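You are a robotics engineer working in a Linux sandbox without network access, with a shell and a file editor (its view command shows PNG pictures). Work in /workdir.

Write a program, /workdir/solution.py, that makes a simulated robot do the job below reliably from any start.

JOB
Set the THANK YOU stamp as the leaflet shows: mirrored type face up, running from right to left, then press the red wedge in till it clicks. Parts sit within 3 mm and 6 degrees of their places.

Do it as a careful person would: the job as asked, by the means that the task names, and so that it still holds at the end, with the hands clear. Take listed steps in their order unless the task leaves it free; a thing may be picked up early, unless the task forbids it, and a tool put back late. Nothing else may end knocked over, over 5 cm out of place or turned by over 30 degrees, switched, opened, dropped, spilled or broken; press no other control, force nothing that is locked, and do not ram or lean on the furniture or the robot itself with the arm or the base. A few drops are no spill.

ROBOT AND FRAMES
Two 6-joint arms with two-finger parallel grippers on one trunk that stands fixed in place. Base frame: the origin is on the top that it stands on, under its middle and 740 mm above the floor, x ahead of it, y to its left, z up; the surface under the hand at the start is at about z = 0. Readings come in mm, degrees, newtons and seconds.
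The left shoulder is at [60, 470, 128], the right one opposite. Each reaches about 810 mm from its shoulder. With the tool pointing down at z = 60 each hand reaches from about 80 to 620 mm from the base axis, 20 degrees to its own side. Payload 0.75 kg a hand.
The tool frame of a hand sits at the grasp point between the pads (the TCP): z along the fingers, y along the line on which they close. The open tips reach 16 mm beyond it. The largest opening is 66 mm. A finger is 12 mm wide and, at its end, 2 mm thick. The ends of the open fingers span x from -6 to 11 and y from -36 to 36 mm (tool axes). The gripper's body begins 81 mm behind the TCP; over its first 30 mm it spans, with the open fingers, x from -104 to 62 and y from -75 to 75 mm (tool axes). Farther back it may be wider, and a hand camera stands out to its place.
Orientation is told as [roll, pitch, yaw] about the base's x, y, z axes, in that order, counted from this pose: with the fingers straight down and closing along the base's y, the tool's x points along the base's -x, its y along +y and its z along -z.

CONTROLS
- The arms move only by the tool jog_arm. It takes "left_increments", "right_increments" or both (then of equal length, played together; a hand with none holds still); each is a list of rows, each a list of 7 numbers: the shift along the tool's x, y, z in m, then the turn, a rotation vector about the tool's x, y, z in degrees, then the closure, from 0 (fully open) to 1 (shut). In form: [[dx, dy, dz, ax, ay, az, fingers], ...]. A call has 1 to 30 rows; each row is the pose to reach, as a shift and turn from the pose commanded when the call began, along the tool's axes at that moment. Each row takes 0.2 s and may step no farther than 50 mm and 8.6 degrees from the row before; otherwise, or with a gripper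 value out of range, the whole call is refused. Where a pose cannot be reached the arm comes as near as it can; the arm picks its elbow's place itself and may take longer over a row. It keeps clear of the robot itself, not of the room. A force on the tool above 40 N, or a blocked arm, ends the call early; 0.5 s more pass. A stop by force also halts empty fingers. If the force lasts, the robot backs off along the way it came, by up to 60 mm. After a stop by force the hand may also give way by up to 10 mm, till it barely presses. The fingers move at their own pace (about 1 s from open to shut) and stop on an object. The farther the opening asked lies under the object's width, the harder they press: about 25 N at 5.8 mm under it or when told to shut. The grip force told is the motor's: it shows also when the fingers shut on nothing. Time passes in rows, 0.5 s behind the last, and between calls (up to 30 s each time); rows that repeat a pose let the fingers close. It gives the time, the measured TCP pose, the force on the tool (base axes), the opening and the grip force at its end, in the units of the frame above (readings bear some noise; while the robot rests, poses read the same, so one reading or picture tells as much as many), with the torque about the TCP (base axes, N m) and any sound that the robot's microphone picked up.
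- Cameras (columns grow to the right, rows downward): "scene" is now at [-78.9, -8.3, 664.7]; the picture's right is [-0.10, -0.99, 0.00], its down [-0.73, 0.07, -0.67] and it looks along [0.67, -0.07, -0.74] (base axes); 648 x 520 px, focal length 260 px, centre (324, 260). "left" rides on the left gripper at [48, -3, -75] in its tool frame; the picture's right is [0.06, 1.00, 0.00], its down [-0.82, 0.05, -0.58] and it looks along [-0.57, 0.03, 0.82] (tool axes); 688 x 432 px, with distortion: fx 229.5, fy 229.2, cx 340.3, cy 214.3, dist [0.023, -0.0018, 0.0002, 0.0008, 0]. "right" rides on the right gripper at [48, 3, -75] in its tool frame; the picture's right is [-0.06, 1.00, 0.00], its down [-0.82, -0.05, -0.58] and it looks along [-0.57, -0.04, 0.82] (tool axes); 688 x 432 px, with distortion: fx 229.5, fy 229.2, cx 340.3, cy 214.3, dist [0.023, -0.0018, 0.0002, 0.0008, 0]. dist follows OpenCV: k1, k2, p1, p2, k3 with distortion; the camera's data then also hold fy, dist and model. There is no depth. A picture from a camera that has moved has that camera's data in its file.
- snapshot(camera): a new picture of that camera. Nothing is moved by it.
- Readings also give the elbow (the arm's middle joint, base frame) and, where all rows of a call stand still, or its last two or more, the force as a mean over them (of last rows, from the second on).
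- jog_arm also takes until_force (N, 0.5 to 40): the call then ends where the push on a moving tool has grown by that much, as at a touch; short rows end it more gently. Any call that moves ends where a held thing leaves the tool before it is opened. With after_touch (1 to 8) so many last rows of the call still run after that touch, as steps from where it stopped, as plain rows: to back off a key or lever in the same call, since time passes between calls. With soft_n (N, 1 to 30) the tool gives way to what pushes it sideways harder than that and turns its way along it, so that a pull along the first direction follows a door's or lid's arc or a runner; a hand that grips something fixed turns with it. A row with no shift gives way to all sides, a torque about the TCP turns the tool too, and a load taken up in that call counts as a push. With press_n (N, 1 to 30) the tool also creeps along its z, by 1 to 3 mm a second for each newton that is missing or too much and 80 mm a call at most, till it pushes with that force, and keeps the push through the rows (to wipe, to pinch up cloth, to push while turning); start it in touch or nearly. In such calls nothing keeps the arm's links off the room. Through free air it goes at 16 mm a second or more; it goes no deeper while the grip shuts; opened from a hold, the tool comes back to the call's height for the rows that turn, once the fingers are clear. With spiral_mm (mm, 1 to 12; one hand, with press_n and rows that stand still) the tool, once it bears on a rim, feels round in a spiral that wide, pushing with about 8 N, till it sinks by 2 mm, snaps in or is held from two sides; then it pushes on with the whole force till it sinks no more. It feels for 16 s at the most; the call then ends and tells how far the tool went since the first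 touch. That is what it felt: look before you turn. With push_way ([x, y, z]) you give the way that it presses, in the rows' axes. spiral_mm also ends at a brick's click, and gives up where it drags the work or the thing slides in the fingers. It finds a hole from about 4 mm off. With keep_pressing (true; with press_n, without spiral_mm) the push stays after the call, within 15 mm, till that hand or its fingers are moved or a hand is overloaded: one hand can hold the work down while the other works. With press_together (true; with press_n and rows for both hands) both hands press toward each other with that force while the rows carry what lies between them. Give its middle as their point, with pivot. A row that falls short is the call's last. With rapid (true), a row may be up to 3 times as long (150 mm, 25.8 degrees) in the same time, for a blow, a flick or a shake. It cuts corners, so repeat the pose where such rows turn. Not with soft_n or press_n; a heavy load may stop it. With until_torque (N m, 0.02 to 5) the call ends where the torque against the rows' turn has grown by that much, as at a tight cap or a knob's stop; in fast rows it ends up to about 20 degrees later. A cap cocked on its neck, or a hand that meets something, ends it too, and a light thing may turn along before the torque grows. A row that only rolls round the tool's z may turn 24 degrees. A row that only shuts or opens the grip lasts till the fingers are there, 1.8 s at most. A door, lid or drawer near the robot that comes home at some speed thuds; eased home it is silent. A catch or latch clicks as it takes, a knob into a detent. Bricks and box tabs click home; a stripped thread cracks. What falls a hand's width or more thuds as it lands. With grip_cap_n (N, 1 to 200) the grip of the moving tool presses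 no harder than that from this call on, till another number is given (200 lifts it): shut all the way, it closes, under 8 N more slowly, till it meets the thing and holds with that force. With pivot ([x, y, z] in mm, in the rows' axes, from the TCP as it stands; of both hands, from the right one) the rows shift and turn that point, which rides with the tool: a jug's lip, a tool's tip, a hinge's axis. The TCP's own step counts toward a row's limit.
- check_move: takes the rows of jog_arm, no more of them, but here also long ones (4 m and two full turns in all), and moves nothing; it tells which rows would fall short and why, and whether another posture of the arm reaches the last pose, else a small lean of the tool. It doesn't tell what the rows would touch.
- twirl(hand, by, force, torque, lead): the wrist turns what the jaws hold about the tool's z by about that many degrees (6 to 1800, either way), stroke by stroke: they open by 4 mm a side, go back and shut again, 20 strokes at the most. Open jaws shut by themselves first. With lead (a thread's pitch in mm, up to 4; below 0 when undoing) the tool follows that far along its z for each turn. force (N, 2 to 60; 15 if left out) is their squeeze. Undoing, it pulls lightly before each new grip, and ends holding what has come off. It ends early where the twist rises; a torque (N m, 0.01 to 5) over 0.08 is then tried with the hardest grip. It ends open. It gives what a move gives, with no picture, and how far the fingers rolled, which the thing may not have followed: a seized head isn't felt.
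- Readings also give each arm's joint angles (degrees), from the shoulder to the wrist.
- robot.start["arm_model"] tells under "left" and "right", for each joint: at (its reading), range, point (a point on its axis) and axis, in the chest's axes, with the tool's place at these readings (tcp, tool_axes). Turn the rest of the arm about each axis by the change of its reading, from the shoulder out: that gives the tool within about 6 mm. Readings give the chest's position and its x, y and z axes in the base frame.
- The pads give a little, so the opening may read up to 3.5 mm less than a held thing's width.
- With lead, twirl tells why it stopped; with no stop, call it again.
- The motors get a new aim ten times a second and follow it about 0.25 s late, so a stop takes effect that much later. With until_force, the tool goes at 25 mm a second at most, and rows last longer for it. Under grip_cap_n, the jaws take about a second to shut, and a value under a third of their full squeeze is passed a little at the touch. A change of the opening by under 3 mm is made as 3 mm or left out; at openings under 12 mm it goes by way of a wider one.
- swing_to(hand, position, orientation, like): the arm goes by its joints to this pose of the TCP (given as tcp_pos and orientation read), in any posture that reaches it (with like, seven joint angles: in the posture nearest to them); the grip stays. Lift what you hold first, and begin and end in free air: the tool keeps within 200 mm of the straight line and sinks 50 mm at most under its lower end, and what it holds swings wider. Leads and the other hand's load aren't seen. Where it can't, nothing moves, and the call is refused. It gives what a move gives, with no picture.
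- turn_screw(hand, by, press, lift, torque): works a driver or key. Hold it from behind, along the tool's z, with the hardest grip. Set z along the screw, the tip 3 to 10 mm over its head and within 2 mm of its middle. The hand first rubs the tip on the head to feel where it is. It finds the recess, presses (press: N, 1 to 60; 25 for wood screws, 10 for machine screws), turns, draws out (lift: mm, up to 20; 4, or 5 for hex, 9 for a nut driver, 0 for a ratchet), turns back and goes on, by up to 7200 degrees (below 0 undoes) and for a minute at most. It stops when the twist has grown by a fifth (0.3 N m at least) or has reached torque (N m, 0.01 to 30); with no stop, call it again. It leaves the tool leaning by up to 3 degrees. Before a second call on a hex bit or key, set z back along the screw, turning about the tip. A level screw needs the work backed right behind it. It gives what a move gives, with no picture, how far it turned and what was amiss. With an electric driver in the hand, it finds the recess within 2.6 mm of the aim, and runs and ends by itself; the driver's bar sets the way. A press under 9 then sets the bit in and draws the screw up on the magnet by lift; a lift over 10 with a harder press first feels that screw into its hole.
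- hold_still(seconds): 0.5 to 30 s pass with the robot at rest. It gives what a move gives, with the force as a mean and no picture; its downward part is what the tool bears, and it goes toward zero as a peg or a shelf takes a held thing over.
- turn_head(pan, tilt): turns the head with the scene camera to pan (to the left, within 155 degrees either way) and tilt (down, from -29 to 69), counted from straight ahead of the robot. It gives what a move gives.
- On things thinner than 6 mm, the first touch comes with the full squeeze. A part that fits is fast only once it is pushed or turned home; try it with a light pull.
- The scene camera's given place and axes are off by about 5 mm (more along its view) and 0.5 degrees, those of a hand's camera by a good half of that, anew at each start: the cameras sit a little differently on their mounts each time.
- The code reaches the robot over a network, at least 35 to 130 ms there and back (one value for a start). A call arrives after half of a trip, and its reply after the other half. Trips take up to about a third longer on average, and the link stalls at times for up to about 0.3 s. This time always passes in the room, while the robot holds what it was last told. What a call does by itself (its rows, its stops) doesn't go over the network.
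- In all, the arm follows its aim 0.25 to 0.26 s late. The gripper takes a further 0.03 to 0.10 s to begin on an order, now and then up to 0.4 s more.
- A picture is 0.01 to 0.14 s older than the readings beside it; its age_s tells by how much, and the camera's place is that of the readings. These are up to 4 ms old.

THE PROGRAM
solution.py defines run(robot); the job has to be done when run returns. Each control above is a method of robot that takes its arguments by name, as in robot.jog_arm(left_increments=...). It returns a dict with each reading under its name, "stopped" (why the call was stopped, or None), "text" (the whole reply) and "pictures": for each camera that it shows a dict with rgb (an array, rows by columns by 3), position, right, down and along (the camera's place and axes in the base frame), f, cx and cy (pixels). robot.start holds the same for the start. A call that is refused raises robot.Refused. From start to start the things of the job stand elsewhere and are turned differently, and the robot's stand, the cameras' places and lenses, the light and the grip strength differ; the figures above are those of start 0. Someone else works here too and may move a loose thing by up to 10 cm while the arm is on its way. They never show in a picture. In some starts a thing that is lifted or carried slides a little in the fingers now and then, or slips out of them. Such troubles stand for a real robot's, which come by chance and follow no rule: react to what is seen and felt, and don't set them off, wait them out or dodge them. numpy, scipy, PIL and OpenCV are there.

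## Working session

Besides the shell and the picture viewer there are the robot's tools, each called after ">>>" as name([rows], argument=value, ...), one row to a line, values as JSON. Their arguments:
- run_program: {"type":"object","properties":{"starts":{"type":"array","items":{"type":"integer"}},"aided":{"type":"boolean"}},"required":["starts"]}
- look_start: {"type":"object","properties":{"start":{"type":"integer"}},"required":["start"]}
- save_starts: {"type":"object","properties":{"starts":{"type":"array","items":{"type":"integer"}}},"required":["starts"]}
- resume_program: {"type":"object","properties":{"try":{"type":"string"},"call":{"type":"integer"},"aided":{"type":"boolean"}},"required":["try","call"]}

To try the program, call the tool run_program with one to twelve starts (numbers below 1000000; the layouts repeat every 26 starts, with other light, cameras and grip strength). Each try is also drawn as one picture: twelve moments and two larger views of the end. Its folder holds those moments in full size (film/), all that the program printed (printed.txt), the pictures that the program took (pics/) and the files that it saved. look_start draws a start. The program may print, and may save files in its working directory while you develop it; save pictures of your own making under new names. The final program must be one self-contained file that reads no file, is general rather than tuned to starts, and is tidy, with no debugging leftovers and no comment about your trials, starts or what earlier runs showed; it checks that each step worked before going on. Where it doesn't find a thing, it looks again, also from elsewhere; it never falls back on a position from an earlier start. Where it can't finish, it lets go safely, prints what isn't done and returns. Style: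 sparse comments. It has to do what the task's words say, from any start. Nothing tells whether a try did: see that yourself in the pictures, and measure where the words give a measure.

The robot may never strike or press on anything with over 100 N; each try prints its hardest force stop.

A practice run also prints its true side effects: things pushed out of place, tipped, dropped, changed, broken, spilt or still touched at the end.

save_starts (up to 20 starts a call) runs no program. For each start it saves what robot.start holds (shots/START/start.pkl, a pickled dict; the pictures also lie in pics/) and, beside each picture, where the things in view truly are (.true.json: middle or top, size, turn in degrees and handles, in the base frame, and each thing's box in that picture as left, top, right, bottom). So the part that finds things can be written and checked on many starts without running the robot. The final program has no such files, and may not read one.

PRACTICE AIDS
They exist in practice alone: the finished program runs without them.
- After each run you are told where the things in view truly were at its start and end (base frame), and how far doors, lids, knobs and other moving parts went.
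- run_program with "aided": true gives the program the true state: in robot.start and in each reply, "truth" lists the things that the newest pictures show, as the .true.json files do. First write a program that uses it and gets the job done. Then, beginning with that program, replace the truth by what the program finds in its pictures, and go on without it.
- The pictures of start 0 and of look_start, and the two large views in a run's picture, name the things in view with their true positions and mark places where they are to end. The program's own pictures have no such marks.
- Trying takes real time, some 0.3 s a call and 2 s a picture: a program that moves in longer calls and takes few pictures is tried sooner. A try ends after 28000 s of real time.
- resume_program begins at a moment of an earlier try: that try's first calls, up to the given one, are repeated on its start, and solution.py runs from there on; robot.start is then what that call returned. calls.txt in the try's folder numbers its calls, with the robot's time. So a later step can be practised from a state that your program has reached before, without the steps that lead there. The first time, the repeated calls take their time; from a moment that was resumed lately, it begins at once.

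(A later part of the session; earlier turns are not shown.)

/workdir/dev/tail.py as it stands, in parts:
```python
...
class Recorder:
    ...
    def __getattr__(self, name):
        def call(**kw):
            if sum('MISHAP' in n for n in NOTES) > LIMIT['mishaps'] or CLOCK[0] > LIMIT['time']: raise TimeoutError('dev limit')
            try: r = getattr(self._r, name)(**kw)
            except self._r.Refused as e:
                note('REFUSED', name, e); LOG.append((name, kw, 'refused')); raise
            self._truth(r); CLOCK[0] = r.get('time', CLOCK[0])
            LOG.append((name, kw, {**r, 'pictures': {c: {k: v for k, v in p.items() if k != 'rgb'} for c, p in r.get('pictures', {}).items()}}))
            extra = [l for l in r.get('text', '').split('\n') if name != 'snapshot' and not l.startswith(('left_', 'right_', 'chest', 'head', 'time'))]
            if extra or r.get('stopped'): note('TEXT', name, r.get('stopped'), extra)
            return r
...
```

```bash
cd /workdir; cat src/j_job.py
```

```text
# The job

TABLE = (HERE, box((-2000, 2000), (-2000, 2000), (-100, 0)))
HEAD_POSES = ((0, 55), (20, 50), (-20, 50), (0, 68))


class Stuck(Exception):
    """The job can't be finished."""


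def off_slot(part):
    """How far the part is from its slot: mm along the board's axes, and degrees."""
    gaps = [gap(part.T, slot(part.name) @ flip) for flip in (HERE, HALF_TURN)[:1 + part.shape.twofold]]
    return gaps[0][:3], math.degrees(min(norm(g[3:]) for g in gaps))


def is_set(part):
    shift, angle = off_slot(part)
    if part.name == "wedge":
        return abs(shift[0]) < 2.5 and abs(shift[1]) < 4 and shift[2] < 9 and angle < 15
    return bool(np.all(np.abs(shift) < (1.8, 2.4, 1.8))) and angle < 4.5


def in_holder(p):
    return abs(p[0]) < 24 and abs(p[1]) < 102


def shows_well(view, p):
    d = view.cam[:3, 3] - p
    round_it = p + np.array(list(itertools.product((-17, 17), (-17, 17), (-10, 14))))
    return norm(d) < 220 and d[2] > 0.6 * norm(d) and view.sees(view.pixels(round_it)).all()


class Job:
    def __init__(self, robot):
        self.robot = robot
        self.calibration = Calibration()
        self.arms = [Arm(robot, side, self.calibration) for side in SIDES]
        self.parts, self.blanks, self.empty, self.failed = {}, [], [], []
        self.board = self.leaflet = self.first_overview = None
        self.clicked = False

    def picture(self, camera):
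        return View(self.robot.snapshot(camera=camera)["pictures"][camera])

    def solids(self, without=None):
        return [p.solid for p in self.parts.values() if p.name != without]

    def standing(self, boxes):
        back = inv(self.calibration.board())
        return [(back @ T, corners) for T, corners in boxes]

    def room(self, without=None):
        blanks = [(pose(p=p), box((-18, 18), (-18, 18), (-20, 16))) for p in self.blanks]
        return Solids([TABLE, *FIXTURES, *self.leaflet, *self.standing(MAST + STANDS), *self.solids(without), *blanks])

    # Looking

    def get_ready(self):
        start = self.robot.start
        for arm in self.arms:
            views = [View(start["pictures"][arm.side])]
            told = inv(read_pose(start, arm.side)) @ views[0].cam
            arm.swing(parking(arm.side))
            arm.parked = True
            arm.mount = find_mount([*views, self.picture(arm.side)], arm.width, told)

    def overview(self):
        for pan, tilt in ((None, None), *HEAD_POSES):
            if tilt is not None:
                self.robot.turn_head(pan=pan, tilt=tilt)
                self.first_overview = None
            view = self.picture("scene")
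            board = find_board(view)
            if board is not None:
                view.cam = inv(board) @ view.cam
                foot = find_leaflet(view)
                if foot is not None:
                    break
        else:
            raise Stuck("the board and the leaflet weren't found")
        if self.board is None or norm(gap(board, self.board)[:2]) > 10 or norm(gap(board, self.board)[3:]) > rad(3):
            self.calibration.place_board(board)
            self.board, self.parts, self.empty = board, {}, []
            for arm in self.arms:
                arm.calibrated = False
        self.leaflet = leaflet_solids(foot)
        overview = Overview(view, board, self.leaflet + self.standing(STANDS), self.first_overview)
        self.first_overview = self.first_overview or overview
        return overview

    def use(self, arm):
        """Get the other arm out of the way and, the first time, learn this one's errors over the holder."""
        for other in self.arms:
            if other is not arm:
                other.park(self.room())
        s, good = -arm.chain.sign, 0
        for azimuth, lean, p in ((180, 0, (0, 60, 95)), (100, 15, (0, 70, 80)), (140, 0, (-20, 110, 120)),
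                                 (200, 10, (0, 90, 140))):
            T = tip_at(facing(s * azimuth, lean), np.array(p) * [1, s, 1])
            if not arm.calibrated and arm.strain(T) < np.inf:
                arm.travel(T, self.room(), OPEN)
                good += self.look(arm).placed
                arm.calibrated = good == 2
        if not arm.calibrated:
            raise Mishap("the holder doesn't show in the hand's camera")

    def look(self, arm):
        view = self.picture(arm.side)
        mask_fingers(view, arm.mount, arm.width)
        held = [(arm.tool() @ arm.load[1], arm.load[0].box)] if arm.load else []
        self.calibration.board_may_have_moved(0.15)
        view.placed = self.calibration.correct(arm.side, arm.q, view, arm.mount, self.solids() + held)
        return view

    def look_at(self, p, shots=()):
        """A picture of the place from a side that the shots don't show, or None."""
        before = [(v.cam[:3, 3] - p) / norm(v.cam[:3, 3] - p) for v in shots]
        angles = ((48, 25), (42, 8), (30, 0)) if shots else ((12, 0), (25, 15))
        options = []
        for arm, azimuth, (zenith, lean) in itertools.product(self.arms, range(0, 360, 30), angles):
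            way, R = turn_z(rad(azimuth)) @ turn_y(rad(zenith)) @ EZ, facing(azimuth, lean)
            to_tip = R @ (TIP - arm.mount[:3, 3])
            T = tip_at(R, p + way * max((64 - p[2] - to_tip[2]) / way[2], 0 if shots else 185) + to_tip)
            cost = arm.strain(T) + 0.4 * abs(arm.joints(T) - arm.q).max() + arm.parked + 0.04 * (48 - zenith) * bool(shots)
            options.append((cost + sum(9 * math.exp(-3 * norm(way - d) ** 2) for d in before), arm, T))
        room = self.room()
        for cost, arm, T in sorted(options, key=lambda o: o[0]):
            if cost < 10 and arm.clearance(T, OPEN, room) > 6:
                self.use(arm)
                arm.travel(T, room, OPEN)
                return self.look(arm)
        return None

    def examine(self, seed, views):
        """Find out what lies at the seed, from the views so far and from new ones."""
        others = self.solids()
        shots = sorted((v for v in views if shows_well(v, seed)), key=lambda v: -norm(v.cam[:3, 3] - seed))[-1:]
        part, read = None, 0
        for _ in range(7):
            if read == len(shots):
                view = self.look_at(seed, shots)
                if view is None:
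                    break
                shots.append(view)
                views.append(view)
            read = len(shots)
            part = part or read_letter(shots[-1], seed, others)
            if part and read == 1 and part.flat and part.T[2, 2] > 0.9:
                return part
            if read > 1:
                if part:
                    part = part.again(shots, others, 2.5, 8, 10).again(shots, others).settled(others)
                    part = part if part.sure() else None
                elif "wedge" not in self.parts:
                    part = match_outline([SHAPES["wedge"]], shots, seed, others)
                if part:
                    return part
                if max(colour_blob(v, seed, sign, others)[1] for v in shots for sign in (1, -1)) < 60:
                    self.empty.append(seed)
                    return None
        unknown = [SHAPES[n] for n in ROW[:-1] if n not in self.parts]
        return part or (match_outline(unknown, shots[-3:], seed, others) if unknown and shots else None)

    def explain(self, seeds_left):
        """Examine seeds till each has been looked at; seeds_left leaves out what known parts explain."""
        views, done = [], []
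        while len(self.parts) < len(SHAPES) and len(done) < 40:
            seeds = [s for s in seeds_left() if all(norm((s - d)[:2]) > 12 for d in done + self.empty)]
            if not seeds:
                break
            seed = min(seeds, key=lambda s: norm(s - done[-1])) if done else seeds[0]
            done.append(seed)
            part = self.examine(seed, views)
            if part:
                self.parts[part.name] = part
        known = [p.place for p in self.parts.values()] + self.empty
        self.blanks += [s for s in done if all(norm((s - p)[:2]) > 20 for p in known)]

    def survey(self, wanted):
        for arm in self.arms:
            if not arm.parked:
                arm.park(self.room())
        overview = self.overview()
        self.parts = {n: p for n, p in self.parts.items() if overview.shows(p) or in_holder(p.place)}
        self.blanks = []
        for least in (0.45, 0.2):
            if least > 0.4 or wanted not in self.parts:
                self.explain(lambda: overview.seeds(self.solids(), least))

    def find_again(self, part, view):
        """Refit a known part in a new view; forget it if it is no longer there."""
        others = self.solids(part.name)
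        seen = part.again([view], others, 2.5, 4, 10).again([view], others)
        if seen.sure():
            both = seen.again([*part.views[-2:], view], others)
            seen = (both if both.quality > 0.9 * min(seen.quality, part.quality) else seen).settled(others)
        else:
            seen = read_letter(view, part.place, others)
        self.parts.pop(part.name, None)
        if seen:
            self.parts[seen.name] = seen
        return self.parts.get(part.name)

    def check_row(self, view):
        for part in [p for p in self.parts.values() if in_holder(p.place)]:
            if shows_well(view, part.place):
                part.views = []
                self.find_again(part, view)

    # Handling

    def take(self, part, move):
        arm = move.arm
        self.use(arm)
        arm.travel(backed(part.T @ move.grip, HOVER), self.room(), move.opening)
        seen = self.find_again(part, self.look(arm))
        if seen is None:
            raise Mishap("the part is no longer there")
        planner = Planner(self.arms, part.shape, self.room(part.name), [])
        if norm(gap(seen.T, part.T) / np.r_[[6] * 3, [rad(12)] * 3]) > 1 or planner.take_cost(move, seen.T) == np.inf:
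            return False
        tool = seen.T @ move.grip
        arm.follow(line(arm.tool(), backed(tool, 30), 14), move.opening)
        arm.lower(backed(tool, 17), 1.2)
        arm.go(tool, 8)
        self.failed.append(move.key)
        del self.parts[part.name]
        if norm(arm.miss(tool)) > 4:
            raise Mishap("the fingers didn't get round the part")
        held = inv(arm.tool()) @ seen.T
        arm.grip(0)
        if not -4.5 < arm.width - move.span < 2:
            raise Mishap("the grip missed")
        held[1, 3] = 0
        arm.load = part.shape, pose(inv(move.grip)[:3, :3], held[:3, 3])
        self.failed.pop()
        return True

    def see_load(self, arm):
        """Measure how the part sits between the fingers."""
        view = self.look(arm)
        shape, held = arm.load
        tool = view.cam @ inv(arm.mount)
        B = twists_in(pose(held[:3, :3]), spread([2.5, 0.5, 2.5], [1.2, 6, 1.2]))
        part = Part(shape, [view], tool @ held, B, [], 20)
        part = Part(shape, [view], part.T, 0.7 * B, [])
        if part.sure():
            arm.load = shape, inv(tool) @ part.T
        return part.sure()

    def let_go(self, arm):
        shape, held = arm.load
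        T = arm.tool() @ held
        arm.grip(arm.width + 1 + SPARE)
        arm.load = None
        self.calibration.board_may_have_moved(0.5)
        arm.go(shifted(arm.tool(), 42 * EZ))
        view = self.look(arm)
        self.find_again(Part(shape, [view], T, spread(2, 3), self.solids()), view)
        return view

    def set_aside(self, arm, target):
        arm.travel(shifted(target, 20 * EZ) @ inv(arm.load[1]), self.room())
        self.see_load(arm)
        tool = target @ inv(arm.load[1])
        arm.lower(shifted(tool, 7 * EZ), 3)
        arm.go(shifted(tool, -1.2 * EZ), 5)
        self.let_go(arm)

    def set_in_row(self, arm, target):
        shape = arm.load[0]
        beside = EY * (0 if not shape.typed else 5)

        def tool(offset):
            return shifted(target, offset) @ inv(arm.load[1])
        arm.travel(tool(beside + 32 * EZ), self.room())
        for height in (29, 13):
            if not self.see_load(arm) or arm.clearance(tool(0 * EZ), arm.width + SPARE, self.room()) < -1:
                raise Mishap("the part sits badly in the fingers")
            arm.lower(tool(beside + (height if height < 20 else 16) * EZ), 1.5 if height > 20 else 0.8)
        arm.go(tool(beside), 6)
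        if arm.miss(tool(beside))[2] > (2.5 if shape.typed else 8):
            raise Mishap("the part doesn't go in")
        if shape.typed:
            arm.go(tool(-1.5 * EY), 4)
        self.check_row(self.let_go(arm))

    def shift(self, name):
        """Take the part one move nearer to its slot."""
        part = self.parts[name]
        move = Planner(self.arms, part.shape, self.room(name), self.failed).plan(part.T)
        if move is None:
            raise Stuck(f"no grip reaches the {name}")
        if self.take(part, move):
            (self.set_in_row if move.final else self.set_aside)(move.arm, move.target)

    def press_wedge(self):
        wedge, room = self.parts["wedge"], self.room("wedge")
        top = apply(wedge.T, wedge.shape.half * EZ)
        options = [(arm, tip_at(facing(azimuth, lean), top))
                   for arm in self.arms for azimuth in range(0, 360, 45) for lean in (-12, 0, 12, 24)]
        arm, tool = min(options, key=lambda o: o[0].strain(o[1]) + lean_cost(o[1])
                        + tight_cost(o[0].clearance(shifted(o[1], (CHANNEL_FLOOR + 21 - top[2]) * EZ), 0, room)))
        self.use(arm)
        arm.travel(shifted(tool, 20 * EZ), self.room(), 0)
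        arm.lower(shifted(tool, 4 * EZ), 1)
        arm.go(shifted(tool, -1 * EZ), 4)
        arm.send([arm.aim] * 15, press_n=30, push_way=(-tool[2, :3]).tolist())
        self.clicked = self.clicked or "click" in arm.reply["text"].lower()
        self.calibration.board_may_have_moved(1)
        arm.go(shifted(arm.tool(), 45 * EZ))
        arm.grip(OPEN)
        self.check_row(self.look(arm))

    def recover(self):
        for arm in self.arms:
            if not arm.parked:
                if arm.load and arm.width < 8:
                    arm.load = None
                if not arm.load:
                    arm.grip(min(OPEN, max(arm.width, arm.opening) + 4))
                arm.go(raised(arm.tool(), 66))
                if arm.load:
                    self.see_load(arm)
                    shape, held = arm.load
                    move = Planner(self.arms, shape, self.room(), []).aside([Move(arm, inv(held), arm.width, 0)])
                    if move is None:
                        raise Stuck(f"there is no place to set the {shape.name} down")
                    self.set_aside(arm, move.target)

    def next_part(self):
        return next((n for n in ROW if n not in self.parts or not is_set(self.parts[n])), None)

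    def work(self):
        self.get_ready()
        surveyed, trouble = None, False
        for _ in range(60):
            try:
                if trouble:
                    self.recover()
                    trouble, surveyed = False, None
                name = self.next_part()
                if name is None and self.clicked:
                    return
                if name is None:
                    self.press_wedge()
                elif name != surveyed or name not in self.parts:
                    self.survey(name)
                    surveyed = name
                    if name not in self.parts:
                        raise Stuck(f"the {name} wasn't found")
                else:
                    self.shift(name)
            except Mishap:
                trouble = True
        raise Stuck("too many steps went wrong")


def run(robot):
    job = Job(robot)
    try:
        job.work()
    except Stuck as why:
        print("Not done:", why)
    for arm in job.arms:
        arm.park(job.room())
```

```bash
cd /workdir; wc runs/010_start*/notes.txt; cut -c1-230 runs/010_start1/notes.txt | head -150
```

```text
   422   8571  46191 runs/010_start1/notes.txt
   271   3984  23244 runs/010_start14/notes.txt
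   396   7535  40877 runs/010_start20/notes.txt
   337   6219  34070 runs/010_start4/notes.txt
  1426  26309 144382 total
  4   4.2 > survey T
  6   9.3 TEXT jog_arm None ["right joints allow a turn about the tool's z of: [100.0, -250.0]"]
  6   9.3   travel [  4.5 -60.  111. ] az-180 lean0  66.0 -> None miss [-0.3 -0.1  0.7] rot [ 0.  -0.1  0.1] F[-0.5, -1.1, 3.0] 
  7   9.3   look True [ 3.3 10.9 -2.3 -0.9 -4.6  0.9]
  8  13.3 TEXT jog_arm None ["right joints allow a turn about the tool's z of: [180.0, -160.0]"]
  8  13.3   travel [  0.  -69.8  96.6] az-100 lean15  66.0 -> None miss [-0.2 -0.5 -0.5] rot [-0.1  0.3  0. ] F[0.3, 0.8, 3.9] 
  9  13.3   look True [ 0.8 -0.5 -0.1 -0.1  0.4 -0. ]
 10  16.2 TEXT jog_arm None ["right joints allow a turn about the tool's z of: [200.0, -150.0]"]
 10  16.2   travel [ -47.3 -221.9  123.7] az-90 lean15  66.0 -> None miss [1.  0.4 0.6] rot [ 0.2 -0.1 -0.3] F[-0.4, 0.3, 4.1] 
 11  16.2   look True [ 2.5 -0.7  1.6  0.1  0.2  0.2]
 11  16.2 look_at [ -51.5 -215.7   20.5]  -> view[ -48. -295.  190.]  
 12  21.7 TEXT jog_arm None ["right joints allow a turn about the tool's z of: [330.0, -10.0]"]
 12  21.7   travel [ -18.  -191.4   80.4] az30 lean25  66.0 -> None miss [ 1.   0.9 -0.2] rot [-0.  -0.1  0. ] F[0.7, 1.2, 3.5] 
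 13  21.7 look_at [ -51.5 -215.7   20.5]  -> view[  56. -153.  131.]  
 13  21.7 examine [ -51.5 -215.7   20.5]  -> <wedge [ -50.2 -218.8   15. ] yaw113 tilt90 flat m0.00 q0.55 n2 | err [-0.2  0.2  0. ] yaw144 tilt90>  (1.4s)
 13  21.7 examine [  -9.3 -210.7   20.5]  -> <U [  -9.9 -211.2   20.5] yaw125 tilt0 flat m0.85 q0.69 n1 | err [ 0.1 -0.2 -0. ] yaw125 tilt0>  
 13  21.7 examine [  52.7 -210.7   20.5]  -> <L [  55.  -213.1   20.5] yaw-88 tilt0 flat m0.92 q0.83 n1 | err [ 0.  -0.1 -0. ] yaw-87 tilt0>  
 13  21.7 examine [  35.3 -267.8   20.5]  -> <H [  38.4 -267.4   20.5] yaw20 tilt0 flat m0.86 q0.62 n1 | err [ 0.4 -0.4  0. ] yaw19 tilt0>  
 14  26.1 TEXT jog_arm None ["right joints allow a turn about the tool's z of: [320.0, -20.0]"]
 14  26.1   travel [  70.1 -312.8  112.6] az0 lean0  66.0 -> None miss [-0.4 -1.2 -0.2] rot [-0.2 -0.3  0. ] F[1.1, 0.5, 2.6] 
 15  26.1 look_at [  84.4 -317.    12.5]  -> view[ 122. -318.  194.]  
 15  26.1 examine [  84.4 -317.    12.5]  -> <K [  89.4 -327.8   12.5] yaw-107 tilt0 flat m0.96 q0.58 n1 | err [ 0.4 -0.8  0. ] yaw-107 tilt0>  
 16  29.0 TEXT jog_arm None ["right joints allow a turn about the tool's z of: [320.0, -20.0]"]
 16  29.0   travel [  50.6 -154.7  120.6] az30 lean0  66.0 -> None miss [-1.7  0.7  0.1] rot [0.1 0.3 0.3] F[0.5, -0.5, 2.8] 
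 17  29.0 look_at [  65.1 -151.1   20.5]  -> view[  96. -131.  201.]  
 17  29.0 examine [  65.1 -151.1   20.5]  -> <A [  65.1 -153.2   20.5] yaw-179 tilt0 flat m0.96 q0.72 n1 | err [ 0.1 -0.2 -0. ] yaw-180 tilt0>  
 17  29.0 look_at [ 290.6 -236.5   12.5]  -> None  
 17  29.0 examine [ 290.6 -236.5   12.5]  -> None  
 18  34.3 TEXT jog_arm None ["right joints allow a turn about the tool's z of: [200.0, -150.0]"]
 19  36.4 TEXT jog_arm None ["right joints allow a turn about the tool's z of: [170.0, -170.0]"]
 20  40.6 TEXT jog_arm None ["left joints allow a turn about the tool's z of: [250.0, -90.0]"]
 20  40.6   travel [  4.5  60.  111. ] az180 lean0  66.0 -> None miss [-0.7 -0.7 -1.3] rot [-0.1  0.2  0.3] F[0.3, -0.7, 2.4] 
 21  40.6   look True [ 6.7 -5.   0.2 -0.6 -0.4 -2.9]
 22  44.7 TEXT jog_arm None ["left joints allow a turn about the tool's z of: [170.0, -170.0]"]
 22  44.7   travel [ 0.  69.8 96.6] az100 lean15  66.0 -> None miss [-0.8  0.4  0.2] rot [ 0.2 -0.1 -0.3] F[-0.5, -0.4, 3.0] 
 24  47.9 TEXT jog_arm None ["left joints allow a turn about the tool's z of: [210.0, -130.0]"]
 24  47.9   travel [120.  167.9 119.2] az150 lean15  66.0 -> None miss [0.4 0.2 0.4] rot [-0.1 -0.1 -0.2] F[0.4, -1.5, 4.0] 
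 25  47.9 look_at [129.7 160.7  12.5]  -> view[ 62. 200. 181.]  
 25  47.9 examine [129.7 160.7  12.5]  -> <Y [139.  165.3  12.5] yaw162 tilt0 flat m0.96 q0.76 n1 | err [ 0.   0.3 -0. ] yaw162 tilt0>  
 26  50.4 TEXT jog_arm None ["left joints allow a turn about the tool's z of: [220.0, -120.0]"]
 26  50.4   travel [ 45.5 210.9 127.2] az150 lean15  66.0 -> None miss [ 0.4 -0.4  0.2] rot [-0.1  0.   0.3] F[1.0, 0.6, 3.5] 
 27  50.4 look_at [ 55.2 203.7  20.5]  -> view[-13. 242. 188.]  
 27  50.4 examine [ 55.2 203.7  20.5]  -> <N [ 54.9 206.1  20.5] yaw32 tilt0 flat m0.92 q0.73 n1 | err [-0.1  0.1  0. ] yaw32 tilt0>  
 28  52.7 TEXT jog_arm None ["left joints allow a turn about the tool's z of: [220.0, -120.0]"]
 28  52.7   travel [-17.7 205.  125.4] az150 lean0  66.0 -> None miss [0.1 0.3 0.5] rot [-0.3 -0.2 -0.4] F[0.7, -0.8, 2.9] 
 29  52.7 look_at [-26.7 208.7  20.5]  -> view[-60. 229. 202.]  
 29  52.7 examine [-26.7 208.7  20.5]  -> <E [-25.  213.3  20.5] yaw-95 tilt0 flat m0.96 q0.78 n1 | err [ 0.   0.3 -0. ] yaw-95 tilt0>  
 30  55.4 TEXT jog_arm None ["left joints allow a turn about the tool's z of: [200.0, -140.0]"]
 30  55.4   travel [  8.  330.6 117.4] az150 lean0  66.0 -> None miss [0.2 0.8 0.5] rot [-0.   0.   0.1] F[1.3, -0.5, 2.3] 
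 31  55.4 look_at [ -1.  334.2  12.5]  -> view[-34. 354. 194.]  
 31  55.4 examine [ -1.  334.2  12.5]  -> <O [  2.6 342.5  12.5] yaw100 tilt0 flat m0.98 q0.60 n1 | err [-0.4  0.5 -0. ] yaw-82 tilt0>  
 32  58.9 TEXT jog_arm None ["left joints allow a turn about the tool's z of: [140.0, -200.0]"]
 32  58.9   travel [ 63.8 356.2  80.4] az120 lean25  66.0 -> None miss [-0.7  0.4 -0.4] rot [-0.   0.1  0. ] F[0.2, 0.0, 3.6] 
 33  58.9 look_at [ 89.5 309.1  12.5]  -> view[ 24. 422. 129.]  
 33  58.9 examine [ 89.5 309.1  12.5]  -> <T [ 90.5 314.4  16. ] yaw167 tilt24  m0.93 q0.45 n2 | err [ 1.5 -0.6 -0. ] yaw165 tilt23>  
 34  62.0 TEXT jog_arm None ["left joints allow a turn about the tool's z of: [150.0, -190.0]"]
 34  62.0   travel [117.3 292.5 119.2] az120 lean15  66.0 -> None miss [-0.1 -0.3  0.6] rot [-0.1 -0.1 -0.1] F[0.8, 0.2, 3.0] 
 35  62.0 look_at [122.2 281.4  12.5]  -> view[ 83. 349. 181.]  
 36  67.7 TEXT jog_arm None ["left joints allow a turn about the tool's z of: [330.0, -20.0]"]
 37  69.0 TEXT jog_arm None ["left joints allow a turn about the tool's z of: [330.0, -20.0]"]
 37  69.0   travel [120.8 227.8  80.4] az-90 lean25  66.0 -> None miss [ 0.2 -1.7 -1.1] rot [ 0.1 -0.4  0.1] F[0.9, 0.1, 3.0] 
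 38  69.0 look_at [122.2 281.4  12.5]  -> view[122. 150. 128.]  
 38  69.0 examine [122.2 281.4  12.5]  -> <heart [130.6 285.4  12.4] yaw-65 tilt0 flat m0.97 q0.52 n2 | err [ 0.6  0.4 -0.1] yaw-65 tilt0>  
 38  69.0 plan [ 90.5 314.4  16. ] az167 lean24 -> <left ('T', 'left', 0, 127) cost5.6 open27 aside [-54.    0.   20.5] az-60 lean0>  (0.7s)
 38  69.0 > take <T [ 90.5 314.4  16. ] yaw167 tilt24  m0.93 q0.45 n2 | err [ 1.5 -0.6 -0. ] yaw165 tilt23> <left ('T', 'left', 0, 127) cost5.6 open27 aside [-54.    0.   20.5] az-60 lean0>
 39  75.8 TEXT jog_arm None ["left joints allow a turn about the tool's z of: [150.0, -190.0]"]
 40  78.4 TEXT jog_arm None ["left joints allow a turn about the tool's z of: [110.0, -240.0]"]
 40  78.4   travel [ 86.  323.3  78.2] az76 lean13  27.0 -> None miss [0.5 0.1 0.5] rot [0. 0. 0.] F[0.4, -0.1, 3.4] 
 41  78.4 find_again <T [ 90.5 314.4  16. ] yaw167 tilt24  m0.93 q0.45 n2 | err [ 1.5 -0.6 -0. ] yaw165 tilt23> view[ 93. 385. 144.] -> <T [ 89.8 314.8  16. ] yaw166 tilt22  m0.94 q0.50 n3 | err [ 0.8 -0.2 -0. ] yaw165 tilt23>  
 42  79.9 TEXT jog_arm None ["left joints allow a turn about the tool's z of: [100.0, -240.0]"]
 43  81.1 TEXT jog_arm None ["left joints allow a turn about the tool's z of: [100.0, -240.0]"]
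 43  81.1   lower [ 88.5 316.9  51. ] az76 lean11 1.2 -> None miss [0.6 0.1 0.8] rot [-0.1 -0.2  0.1] F[1.5, 0.2, 3.9] 
 44  82.6 TEXT jog_arm None ["left joints allow a turn about the tool's z of: [100.0, -240.0]"]
 44  82.6   go [ 88.6 313.8  34.3] az76 lean11 8 -> None miss [ 0.1  0.2 -0.2] rot [ 0.3  0.  -0.1] F[0.6, -0.7, 3.0] 
 45  83.6 TEXT jog_arm None ["left joints allow a turn about the tool's z of: [100.0, -240.0]"]
 45  83.6   grip 0 -> None 14.4 
 45  83.6 take <T [ 90.5 314.4  16. ] yaw167 tilt24  m0.93 q0.45 n2 | err [ 1.5  0.4 -0. ] yaw166 tilt23> <left ('T', 'left', 0, 127) cost5.6 open27 aside [-54.    0.   20.5] az-60 lean0> -> True  
 45  83.6 > set_aside left [-54.    0.   20.5] az-60 lean0
 46  89.9 TEXT jog_arm None ["left joints allow a turn about the tool's z of: [280.0, -60.0]"]
 46  89.9   travel [-47.2   3.9  56.9] az-150 lean12  -> None miss [ 0.3  0.3 -2.4] rot [0.2 0.1 0.1] F[-0.2, -1.1, 2.6] 
 47  89.9 see_load True [ 1.5 -0.1 -2.2  0.6 -1.  -0.5] err [0.1 0.4 1.2]
 48  91.3 TEXT jog_arm None ["left joints allow a turn about the tool's z of: [280.0, -70.0]"]
 48  91.3   lower [-46.    4.5  41.3] az-151 lean13 3 -> None miss [-1.4  0.8 -1.5] rot [ 0.2 -0.  -0.2] F[0.8, -1.4, 2.2] 
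 49  92.5 TEXT jog_arm None ["left joints allow a turn about the tool's z of: [280.0, -70.0]"]
 49  92.5   go [-46.    4.5  33.1] az-151 lean13 5 -> None miss [-0.9 -0.6  2.6] rot [ 0.1  0.1 -0.1] F[-0.2, 1.1, 7.6] 
 50  94.4 TEXT jog_arm None ["left joints allow a turn about the tool's z of: [280.0, -70.0]"]
 50  94.4   grip 22.4 -> None 22.3 
 51  95.9 TEXT jog_arm None ["left joints allow a turn about the tool's z of: [280.0, -60.0]"]
 51  95.9   go [-46.4   3.5  77.6] az-151 lean13 -> None miss [ 0.3 -0.3  0.2] rot [ 0.3 -0.  -0.2] F[0.3, -1.8, -5.0] 
 52  95.9 find_again <T [-54.5  -1.2  20.8] yaw-60 tilt1  m0.93 q0.85 n1 | err [-0.5 -0.2  0.3] yaw-60 tilt0> view[-71. -13. 163.] -> <T [-54.5  -1.   20.5] yaw-60 tilt0 flat m0.93 q0.85 n2 | err [-0.5 -0.   0. ] yaw-60 tilt0>  
 52  95.9 plan [-54.5  -1.   20.5] az-60 lean0 -> <right ('T', 'right', 0, 1) cost1.5 open36 FINAL [  0.  -84.5  32.5] az-90 lean0>  
 52  95.9 > take <T [-54.5  -1.   20.5] yaw-60 tilt0 flat m0.93 q0.85 n2 | err [-0.5 -0.   0. ] yaw-60 tilt0> <right ('T', 'right', 0, 1) cost1.5 open36 FINAL [  0.  -84.5  32.5] az-90 lean0>
 53 101.0 TEXT jog_arm None ["left joints allow a turn about the tool's z of: [170.0, -170.0]"]
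 54 105.2 TEXT jog_arm None ["right joints allow a turn about the tool's z of: [40.0, -300.0]"]
 54 105.2   travel [-46.6 -14.5  81.1] az120 lean12  36.0 -> None miss [-1.5 -0.6  0.1] rot [-0.2  0.2  0.1] F[0.1, 0.3, 3.4] 
 55 105.2 find_again <T [-54.5  -1.   20.5] yaw-60 tilt0 flat m0.93 q0.85 n2 | err [-0.5 -0.   0. ] yaw-60 tilt0> view[-62.  18. 171.] -> <T [-54.5  -1.   20.5] yaw-60 tilt0 flat m0.97 q0.85 n3 | err [-0.5 -0.   0. ] yaw-60 tilt0>
 56 106.7 TEXT jog_arm None ["right joints allow a turn about the tool's z of: [40.0, -300.0]"]
 57 107.9 TEXT jog_arm None ["right joints allow a turn about the tool's z of: [40.0, -300.0]"]
 58 109.6 TEXT jog_arm None ["right joints allow a turn about the tool's z of: [40.0, -300.0]"]
 59 111.2 TEXT jog_arm None ["right joints allow a turn about the tool's z of: [40.0, -300.0]"]
 60 112.9 TEXT jog_arm None ["right joints allow a turn about the tool's z of: [40.0, -300.0]"]
 60 112.9   lower [-49.6  -9.5  53.7] az120 lean12 1.2 -> None miss [-1.2  0.   1.1] rot [-0.1  0.1  0.2] F[0.7, 0.6, 3.4] 
 61 114.4 TEXT jog_arm None ["right joints allow a turn about the tool's z of: [40.0, -300.0]"]
 61 114.4   go [-51.4  -6.5  37. ] az120 lean12 8 -> None miss [ 0.5 -0.1 -0.6] rot [-0.1  0.2 -0. ] F[0.2, -0.1, 2.8] 
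 62 115.5 TEXT jog_arm None ["right joints allow a turn about the tool's z of: [40.0, -300.0]"]
 62 115.5   grip 0 -> None 22.8 
 62 115.5 take <T [-54.5  -1.   20.5] yaw-60 tilt0 flat m0.93 q0.85 n2 | err [-0.5 -0.   0. ] yaw-60 tilt0> <right ('T', 'right', 0, 1) cost1.5 open36 FINAL [  0.  -84.5  32.5] az-90 lean0> -> True  
 62 115.5 > set_in_row right [  0.  -84.5  32.5] az-90 lean0
 63 118.7 TEXT jog_arm None ["right joints allow a turn about the tool's z of: [20.0, -330.0]"]
 63 118.7   travel [  0.  -86.1  80.5] az90 lean12  -> None miss [0.3 0.4 0.1] rot [ 0.2 -0.1 -0. ] F[-0.5, 0.6, 3.4] 
 64 118.7 see_load True [ 0.1  0.  -0.4 -0.4  0.7  0.1] err [ 0.2 -0.2  0.5]
 65 120.2 TEXT jog_arm None ["right joints allow a turn about the tool's z of: [20.0, -330.0]"]
 65 120.2   lower [  0.1 -85.9  64.1] az90 lean11 1.5 -> None miss [0.2 0.2 0.8] rot [ 0.3 -0.3  0. ] F[0.4, -0.7, 2.4] 
 66 120.2 see_load True [-0.  -0.   0.1  0.2  0.1 -0. ] err [ 0.1 -0.3  0.1]
 67 121.6 TEXT jog_arm None ["right joints allow a turn about the tool's z of: [20.0, -330.0]"]
 68 123.2 TEXT jog_arm None ["right joints allow a turn about the tool's z of: [20.0, -330.0]"]
 68 123.2   lower [  0.1 -85.9  61.2] az90 lean11 0.8 -> None miss [0.2 0.1 0.4] rot [ 0.3 -0.1 -0.2] F[0.0, 0.7, 3.3] 
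 69 124.7 TEXT jog_arm None ["right joints allow a turn about the tool's z of: [20.0, -330.0]"]
 69 124.7   go [  0.1 -85.9  48.2] az90 lean11 6 -> None miss [ 0.1  0.9 -0.1] rot [-0.2  0.1 -0. ] F[0.2, 0.0, 4.4] 
 70 126.1 TEXT jog_arm None ["right joints allow a turn about the tool's z of: [20.0, -330.0]"]
 70 126.1   go [  0.1 -92.4  48.2] az90 lean11 4 -> None miss [-0.3  1.2  0. ] rot [-0.1  0.3  0. ] F[2.2, 6.4, -1.7] 
 71 127.2 TEXT jog_arm None ["right joints allow a turn about the tool's z of: [20.0, -330.0]"]
 71 127.2   grip 30.8 -> None 31.0 
 72 128.6 TEXT jog_arm None ["right joints allow a turn about the tool's z of: [20.0, -330.0]"]
 72 128.6   go [  0.2 -91.3  90.3] az90 lean11 -> None miss [0.8 0.4 0.9] rot [-0.1  0.1 -0.5] F[0.6, 1.1, -4.7] 
 73 128.6 find_again <T [ -0.3 -84.8  32. ] yaw-90 tilt1  m0.96 q0.84 n1 | err [-0.3  0.2 -0.5] yaw-90 tilt0> view[  6. -54. 181.] -> <T [ -0.2 -84.7  32.5] yaw-90 tilt0 flat m0.96 q0.82 n2 | err [-0.2  0.3 -0. ] yaw-90 tilt0>  
 73 128.6 find_again <T [ -0.2 -84.7  32.5] yaw-90 tilt0 flat m0.96 q0.82 n0 | err [-0.2  0.3 -0. ] yaw-90 tilt0> view[  6. -54. 181.] -> <T [ -0.2 -84.7  32.5] yaw-90 tilt0 flat m0.96 q0.82 n1 | err [-0.2  0.3 -0. ] yaw-90 tilt0>
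 73 128.6 > survey H
 74 133.1 TEXT jog_arm None ["right joints allow a turn about the tool's z of: [170.0, -170.0]"]
 75 133.1 plan [  38.4 -267.4   20.5] az20 lean0 -> <right ('H', 'right', 1, 32) cost0.7 open36 FINAL [  0.  -67.   32.5] az90 lean0>  
 75 133.1 > take <H [  38.4 -267.4   20.5] yaw20 tilt0 flat m0.86 q0.62 n1 | err [ 0.4 -0.4  0. ] yaw19 tilt0> <right ('H', 'right', 1, 32) cost0.7 open36 FINAL [  0.  -67.   32.5] az90 lean0>
 76 136.9 TEXT jog_arm None ["right joints allow a turn about the tool's z of: [150.0, -200.0]"]
 76 136.9   travel [  44.5 -265.3   83.5] az-160 lean0  36.0 -> None miss [0.6 0.4 0.3] rot [0.  0.2 0.1] F[1.1, -0.6, 3.1] 
 77 136.9 find_again <H [  38.4 -267.4   20.5] yaw20 tilt0 flat m0.86 q0.62 n1 | err [ 0.4 -0.4  0. ] yaw19 tilt0> view[  -6. -279.  165.] -> <H [  38.3 -267.4   20.5] yaw19 tilt0 flat m0.93 q0.70 n2 | err [ 0.3 -0.4  0. ] yaw19 t
 78 138.4 TEXT jog_arm None ["right joints allow a turn about the tool's z of: [140.0, -200.0]"]
 79 139.7 TEXT jog_arm None ["right joints allow a turn about the tool's z of: [150.0, -200.0]"]
 79 139.7   lower [  44.4 -265.2   55.5] az-161 lean0 1.2 -> None miss [-0.1 -0.2  0.4] rot [-0.1 -0.2 -0.3] F[0.5, 0.4, 3.3] 
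 80 141.1 TEXT jog_arm None ["right joints allow a turn about the tool's z of: [150.0, -200.0]"]
 80 141.1   go [  44.4 -265.2   38.5] az-161 lean0 8 -> None miss [0.2 0.7 0.5] rot [-0.   0.   0.3] F[1.0, 0.0, 4.3] 
 81 142.2 TEXT jog_arm None ["right joints allow a turn about the tool's z of: [150.0, -200.0]"]
 81 142.2   grip 0 -> None 22.8 
 81 142.2 take <H [  38.4 -267.4   20.5] yaw20 tilt0 flat m0.86 q0.62 n1 | err [ 0.4 -1.4  0. ] yaw20 tilt0> <right ('H', 'right', 1, 32) cost0.7 open36 FINAL [  0.  -67.   32.5] az90 lean0> -> True  
 81 142.2 > set_in_row right [  0.  -67.   32.5] az90 lean0
 82 146.6 TEXT jog_arm None ["right joints allow a turn about the tool's z of: [190.0, -150.0]"]
 82 146.6   travel [  0.  -55.1  83. ] az-90 lean0  -> None miss [ 1.3  0.3 -0.5] rot [-0.1 -0.   0.4] F[0.2, 0.7, 2.8] 
 83 146.6 see_load True [ 0.2 -0.1 -1.5  0.1 -0.4  0. ] err [ 0.4 -0.   1.5]
 84 148.1 TEXT jog_arm None ["right joints allow a turn about the tool's z of: [190.0, -150.0]"]
 84 148.1   lower [ -0.1 -54.7  65.4] az-90 lean0 1.5 -> None miss [-0.2  0.1  0.3] rot [ 0.  -0.  -0.1] F[0.3, -0.5, 3.2] 
 85 148.1 see_load True [ 0.   0.  -0.1 -0.1 -0.  -0. ] err [-0.2 -0.1  1.4]
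 86 149.5 TEXT jog_arm None ["right joints allow a turn about the tool's z of: [190.0, -150.0]"]
```

```bash
cd /workdir; cat > dev/nv.sh <<'E'
#!/bin/bash
# nv.sh run from to [pattern]
grep -v "joints allow" runs/$1/notes.txt | awk -v a=${2:-0} -v b=${3:-9999} '$1>=a && $1<=b' | grep -E "${4:-.}" | sed -E 's/ -> None//; s/ +/ /g; s/\[ /[/g; s/ \]/]/g; s/^ ?([0-9]+ [0-9.]+) find_again <[^>]*> /\1 again /; s/^ ?([0-9]+ [0-9.]+) take .* -> /\1 took /; s/rot \[[^]]*\]//' | cut -c1-${W:-200}
E
chmod +x dev/nv.sh; sed -i "s/if name != 'snapshot' and not l.startswith(('left_', 'right_', 'chest', 'head', 'time'))/if name != 'snapshot' and not l.startswith(('left_', 'right_', 'chest', 'head', 'time')) and 'joints allow' not in l/" dev/tail.py
dev/nv.sh 010_start1 86 999 'again|MISHAP|see_load|survey|plan'
```

```text
91 154.9 again view[-5. -114. 172.] -> <H [-0.3 -66.6 32.5] yaw90 tilt0 flat m0.94 q0.71 n2 | err [-0.3 -1.6 -0.] yaw90 tilt0> 
91 154.9 again view[-5. -114. 172.] -> <T [-0.2 -84.9 32.5] yaw-90 tilt0 flat m0.95 q0.72 n1 | err [-0.2 -0.9 -0.] yaw-90 tilt0> 
 91 154.9 > survey A
 93 158.2 plan [65.1 -153.2 20.5] az-179 lean0 -> <right ('A', 'right', 0, 32) cost1.1 open36 FINAL [0. -48. 32.5] az-90 lean0> 
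95 162.5 again view[18. -149. 165.] -> <A [65.2 -153.1 20.5] yaw-180 tilt0 flat m0.97 q0.75 n2 | err [0.2 -1.1 0.] yaw-179 tilt0> 
101 172.5 see_load True [-0. 0. -0.9 0.1 -0.2 -0.2] err [-0.5 -1.1 0.5]
103 174.0 see_load True [-0. -0.2 0.1 0.4 0.1 0.2] err [0.4 -1.4 0.1]
109 180.8 again view[-2. -95. 172.] -> <A [-0.3 -47.7 32.5] yaw-90 tilt0 flat m0.95 q0.72 n2 | err [-0.3 -0.7 -0.] yaw-90 tilt0> 
109 180.8 again view[-2. -95. 172.] -> <H [-0.2 -66.7 32.5] yaw90 tilt0 flat m0.94 q0.68 n1 | err [-0.2 -0.7 -0.] yaw90 tilt0> 
109 180.8 again view[-2. -95. 172.] -> <T [-0.2 -85.1 31.] yaw-90 tilt4 m0.91 q0.80 n1 | err [-0.2 -1.1 -1.5] yaw-90 tilt0> 
109 180.8 > survey N
111 184.3 plan [54.9 206.1 20.5] az32 lean0 -> <left ('N', 'left', 1, 31) cost1.9 open36 FINAL [0. -29.5 32.5] az90 lean0> 
113 190.6 again view[116. 247. 147.] -> <N [54.9 206.3 20.5] yaw33 tilt0 flat m0.93 q0.64 n2 | err [-0.1 -0.7 -0.] yaw32 tilt0> 
120 201.6 see_load True [1.2 -0.1 -3. -0.5 -1.4 0.2] err [0.4 0.7 1.4]
123 204.6 see_load True [0.1 0. -0.3 -0.3 -0.2 0.2] err [0.5 1.2 2.5]
129 212.3 again view[-0. 29. 161.] -> <N [0.1 -29.4 32.5] yaw90 tilt0 flat m0.92 q0.56 n2 | err [0.1 -0.4 -0.] yaw90 tilt0> 
129 212.3 again view[-0. 29. 161.] -> <A [-0.1 -48.2 32.5] yaw-90 tilt0 flat m0.88 q0.72 n1 | err [-0.1 -1.2 -0.] yaw-90 tilt0> 
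129 212.3 again view[-0. 29. 161.] -> <H [-0.2 -68.8 31.1] yaw90 tilt2 m0.91 q0.87 n1 | err [-0.2 -2.8 -1.4] yaw90 tilt0> 
129 212.3 again view[-0. 29. 161.] -> <T [-0.1 -85.2 32.5] yaw-90 tilt0 flat m0.87 q0.85 n1 | err [-0.1 -1.2 -0.] yaw-90 tilt0> 
129 212.3 again view[-0. 29. 161.] -> <N [0.1 -29.4 32.5] yaw90 tilt0 flat m0.92 q0.56 n1 | err [0.1 -0.4 -0.] yaw90 tilt0> 
129 212.3 > survey K
131 217.1 plan [89.4 -327.8 12.5] az-107 lean0 -> <right ('K', 'right', 0, 32) cost1.0 open36 FINAL [0. -11.5 32.5] az-90 lean0> 
133 221.5 again view[72. -370. 157.] -> <K [89.2 -326.2 12.5] yaw-107 tilt0 flat m0.95 q0.68 n1 | err [0.2 -1.2 0.] yaw-107 tilt0> 
139 231.4 see_load True [-1. -0.3 -1.1 0.1 -0.1 -0.1] err [0.4 0.3 -0.5]
141 232.9 see_load True [0.2 0. -0.5 0.1 -0. -0.] err [0.5 -0.4 0.4]
147 239.7 again view[-5. -55. 173.] -> <K [-0.2 -10.7 32.5] yaw-90 tilt0 flat m0.94 q0.72 n2 | err [-0.2 0.3 -0.] yaw-90 tilt0> 
147 239.7 again view[-5. -55. 173.] -> <A [-0.1 -47.4 32.5] yaw-90 tilt0 flat m0.93 q0.64 n1 | err [-0.1 0.6 -0.] yaw-90 tilt0> 
147 239.7 again view[-5. -55. 173.] -> <N [0.2 -28.9 32.5] yaw90 tilt0 flat m0.92 q0.70 n1 | err [0.2 0.1 -0.] yaw90 tilt0> 
147 239.7 > survey heart
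149 243.6 plan [130.6 285.4 12.4] az-65 lean0 -> <left ('heart', 'left', 0, 31) cost1.4 open36 FINAL [0. 8. 32.5] az-90 lean0> 
151 247.8 again view[97. 351. 140.] -> <heart [130.4 287.1 12.5] yaw-65 tilt0 flat m0.95 q0.59 n1 | err [0.4 0.1 -0.] yaw-65 tilt0> 
158 259.2 see_load True [-0.2 0.2 -1.3 -0.4 1.2 0.2] err [0.2 -0.2 0.]
160 260.6 see_load True [0.2 0. -0.6 -0. -0.4 -0.2] err [-0.2 0.7 0.1]
167 270.4 again view[-1. 72. 155.] -> <heart [0.3 9.3 32.4] yaw-90 tilt0 flat m0.96 q0.68 n2 | err [0.3 0.3 -0.1] yaw-90 tilt0> 
167 270.4 again view[-1. 72. 155.] -> <H [-0.1 -68.5 30.9] yaw90 tilt2 m0.93 q0.84 n1 | err [-0.1 -1.5 -1.6] yaw90 tilt0> 
167 270.4 again view[-1. 72. 155.] -> <T [-0.1 -84.4 32.5] yaw-90 tilt0 flat m0.87 q0.77 n1 | err [-0.1 -0.4 -0.] yaw-90 tilt0> 
167 270.4 again view[-1. 72. 155.] -> <K [-0.2 -11.4 31.2] yaw-90 tilt0 m0.88 q0.79 n1 | err [-0.2 -0.4 -1.3] yaw-90 tilt0> 
167 270.4 again view[-1. 72. 155.] -> <A [0.1 -47.4 32.5] yaw-90 tilt0 flat m0.88 q0.63 n1 | err [0.1 -0.4 -0.] yaw-90 tilt0> 
167 270.4 again view[-1. 72. 155.] -> <N [0.3 -30.5 31.1] yaw90 tilt3 m0.87 q0.83 n1 | err [0.3 -1.5 -1.4] yaw90 tilt0> 
167 270.4 again view[-1. 72. 155.] -> <heart [0.3 9.3 32.5] yaw-90 tilt0 flat m0.96 q0.67 n1 | err [0.3 0.3 -0.] yaw-90 tilt0> 
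167 270.4 > survey Y
169 274.9 plan [139. 165.3 12.5] az162 lean0 -> <left ('Y', 'left', 0, 96) cost5.5 open28 aside [66. 45. 20.5] az-90 lean0> 
171 280.7 again view[152. 207. 152.] -> <Y [139.2 167.2 12.5] yaw162 tilt0 flat m0.96 q0.59 n1 | err [0.2 0.2 0.] yaw162 tilt0> 
177 291.6 see_load True [0.1 0. -1.4 -0.1 -0.1 -0.2] err [0.1 -0.6 0.5]
182 297.8 again view[22. 45. 155.] -> <Y [65.4 45.3 20.5] yaw-90 tilt0 flat m0.95 q0.79 n2 | err [-0.6 0.3 0.] yaw-90 tilt0> 
182 297.8 plan [65.4 45.3 20.5] az-90 lean0 -> <left ('Y', 'left', 0, 31) cost1.3 open36 FINAL [0. 27. 32.5] az-90 lean0> 
184 302.8 again view[65. 120. 146.] -> <Y [65.6 45.3 20.3] yaw-90 tilt0 flat m0.95 q0.72 n3 | err [-0.4 0.3 -0.2] yaw-90 tilt0> 
190 310.8 see_load True [1.3 0.1 -2.3 -0.3 -0.3 -0.1] err [-0.3 1. 0.9]
192 312.2 see_load True [-0.1 0. 0.1 -0.1 -0. -0.1] err [0.3 0.9 1.2]
198 319.9 again view[-0. 89. 157.] -> <Y [0.2 28.8 32.5] yaw-90 tilt0 flat m0.94 q0.72 n2 | err [0.2 -0.2 -0.] yaw-90 tilt0> 
198 319.9 again view[-0. 89. 157.] -> <H [-0.2 -68.7 30.9] yaw90 tilt2 m0.93 q0.86 n1 | err [-0.2 -2.7 -1.6] yaw90 tilt0> 
198 319.9 again view[-0. 89. 157.] -> <K [-0.2 -10.6 32.5] yaw-90 tilt0 flat m0.88 q0.63 n1 | err [-0.2 -0.6 -0.] yaw-90 tilt0> 
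198 319.9 again view[-0. 89. 157.] -> <A [0.1 -47.5 32.5] yaw-90 tilt0 flat m0.90 q0.59 n1 | err [0.1 -0.5 0.] yaw-90 tilt0> 
198 319.9 again view[-0. 89. 157.] -> <N [0.2 -31.3 30.7] yaw90 tilt3 m0.86 q0.79 n1 | err [0.2 -2.3 -1.8] yaw90 tilt0> 
198 319.9 again view[-0. 89. 157.] -> <heart [0.3 7.7 29.8] yaw-90 tilt2 m0.96 q0.86 n1 | err [0.3 -1.3 -2.7] yaw-90 tilt0> 
198 319.9 again view[-0. 89. 157.] -> <Y [0.2 28.8 32.5] yaw-90 tilt0 flat m0.94 q0.72 n1 | err [0.2 -0.2 -0.] yaw-90 tilt0> 
198 319.9 > survey heart
200 324.3 plan [0.3 7.7 29.8] az-90 lean2 -> <right ('heart', 'right', 0, 32) cost1.7 open36 FINAL [0. 8. 32.5] az-90 lean0> 
202 329.9 again view[-4. -43. 172.] -> <heart [0.2 9.8 30.5] yaw-90 tilt2 m0.98 q0.89 n1 | err [0.2 0.8 -2.] yaw-90 tilt0> 
```

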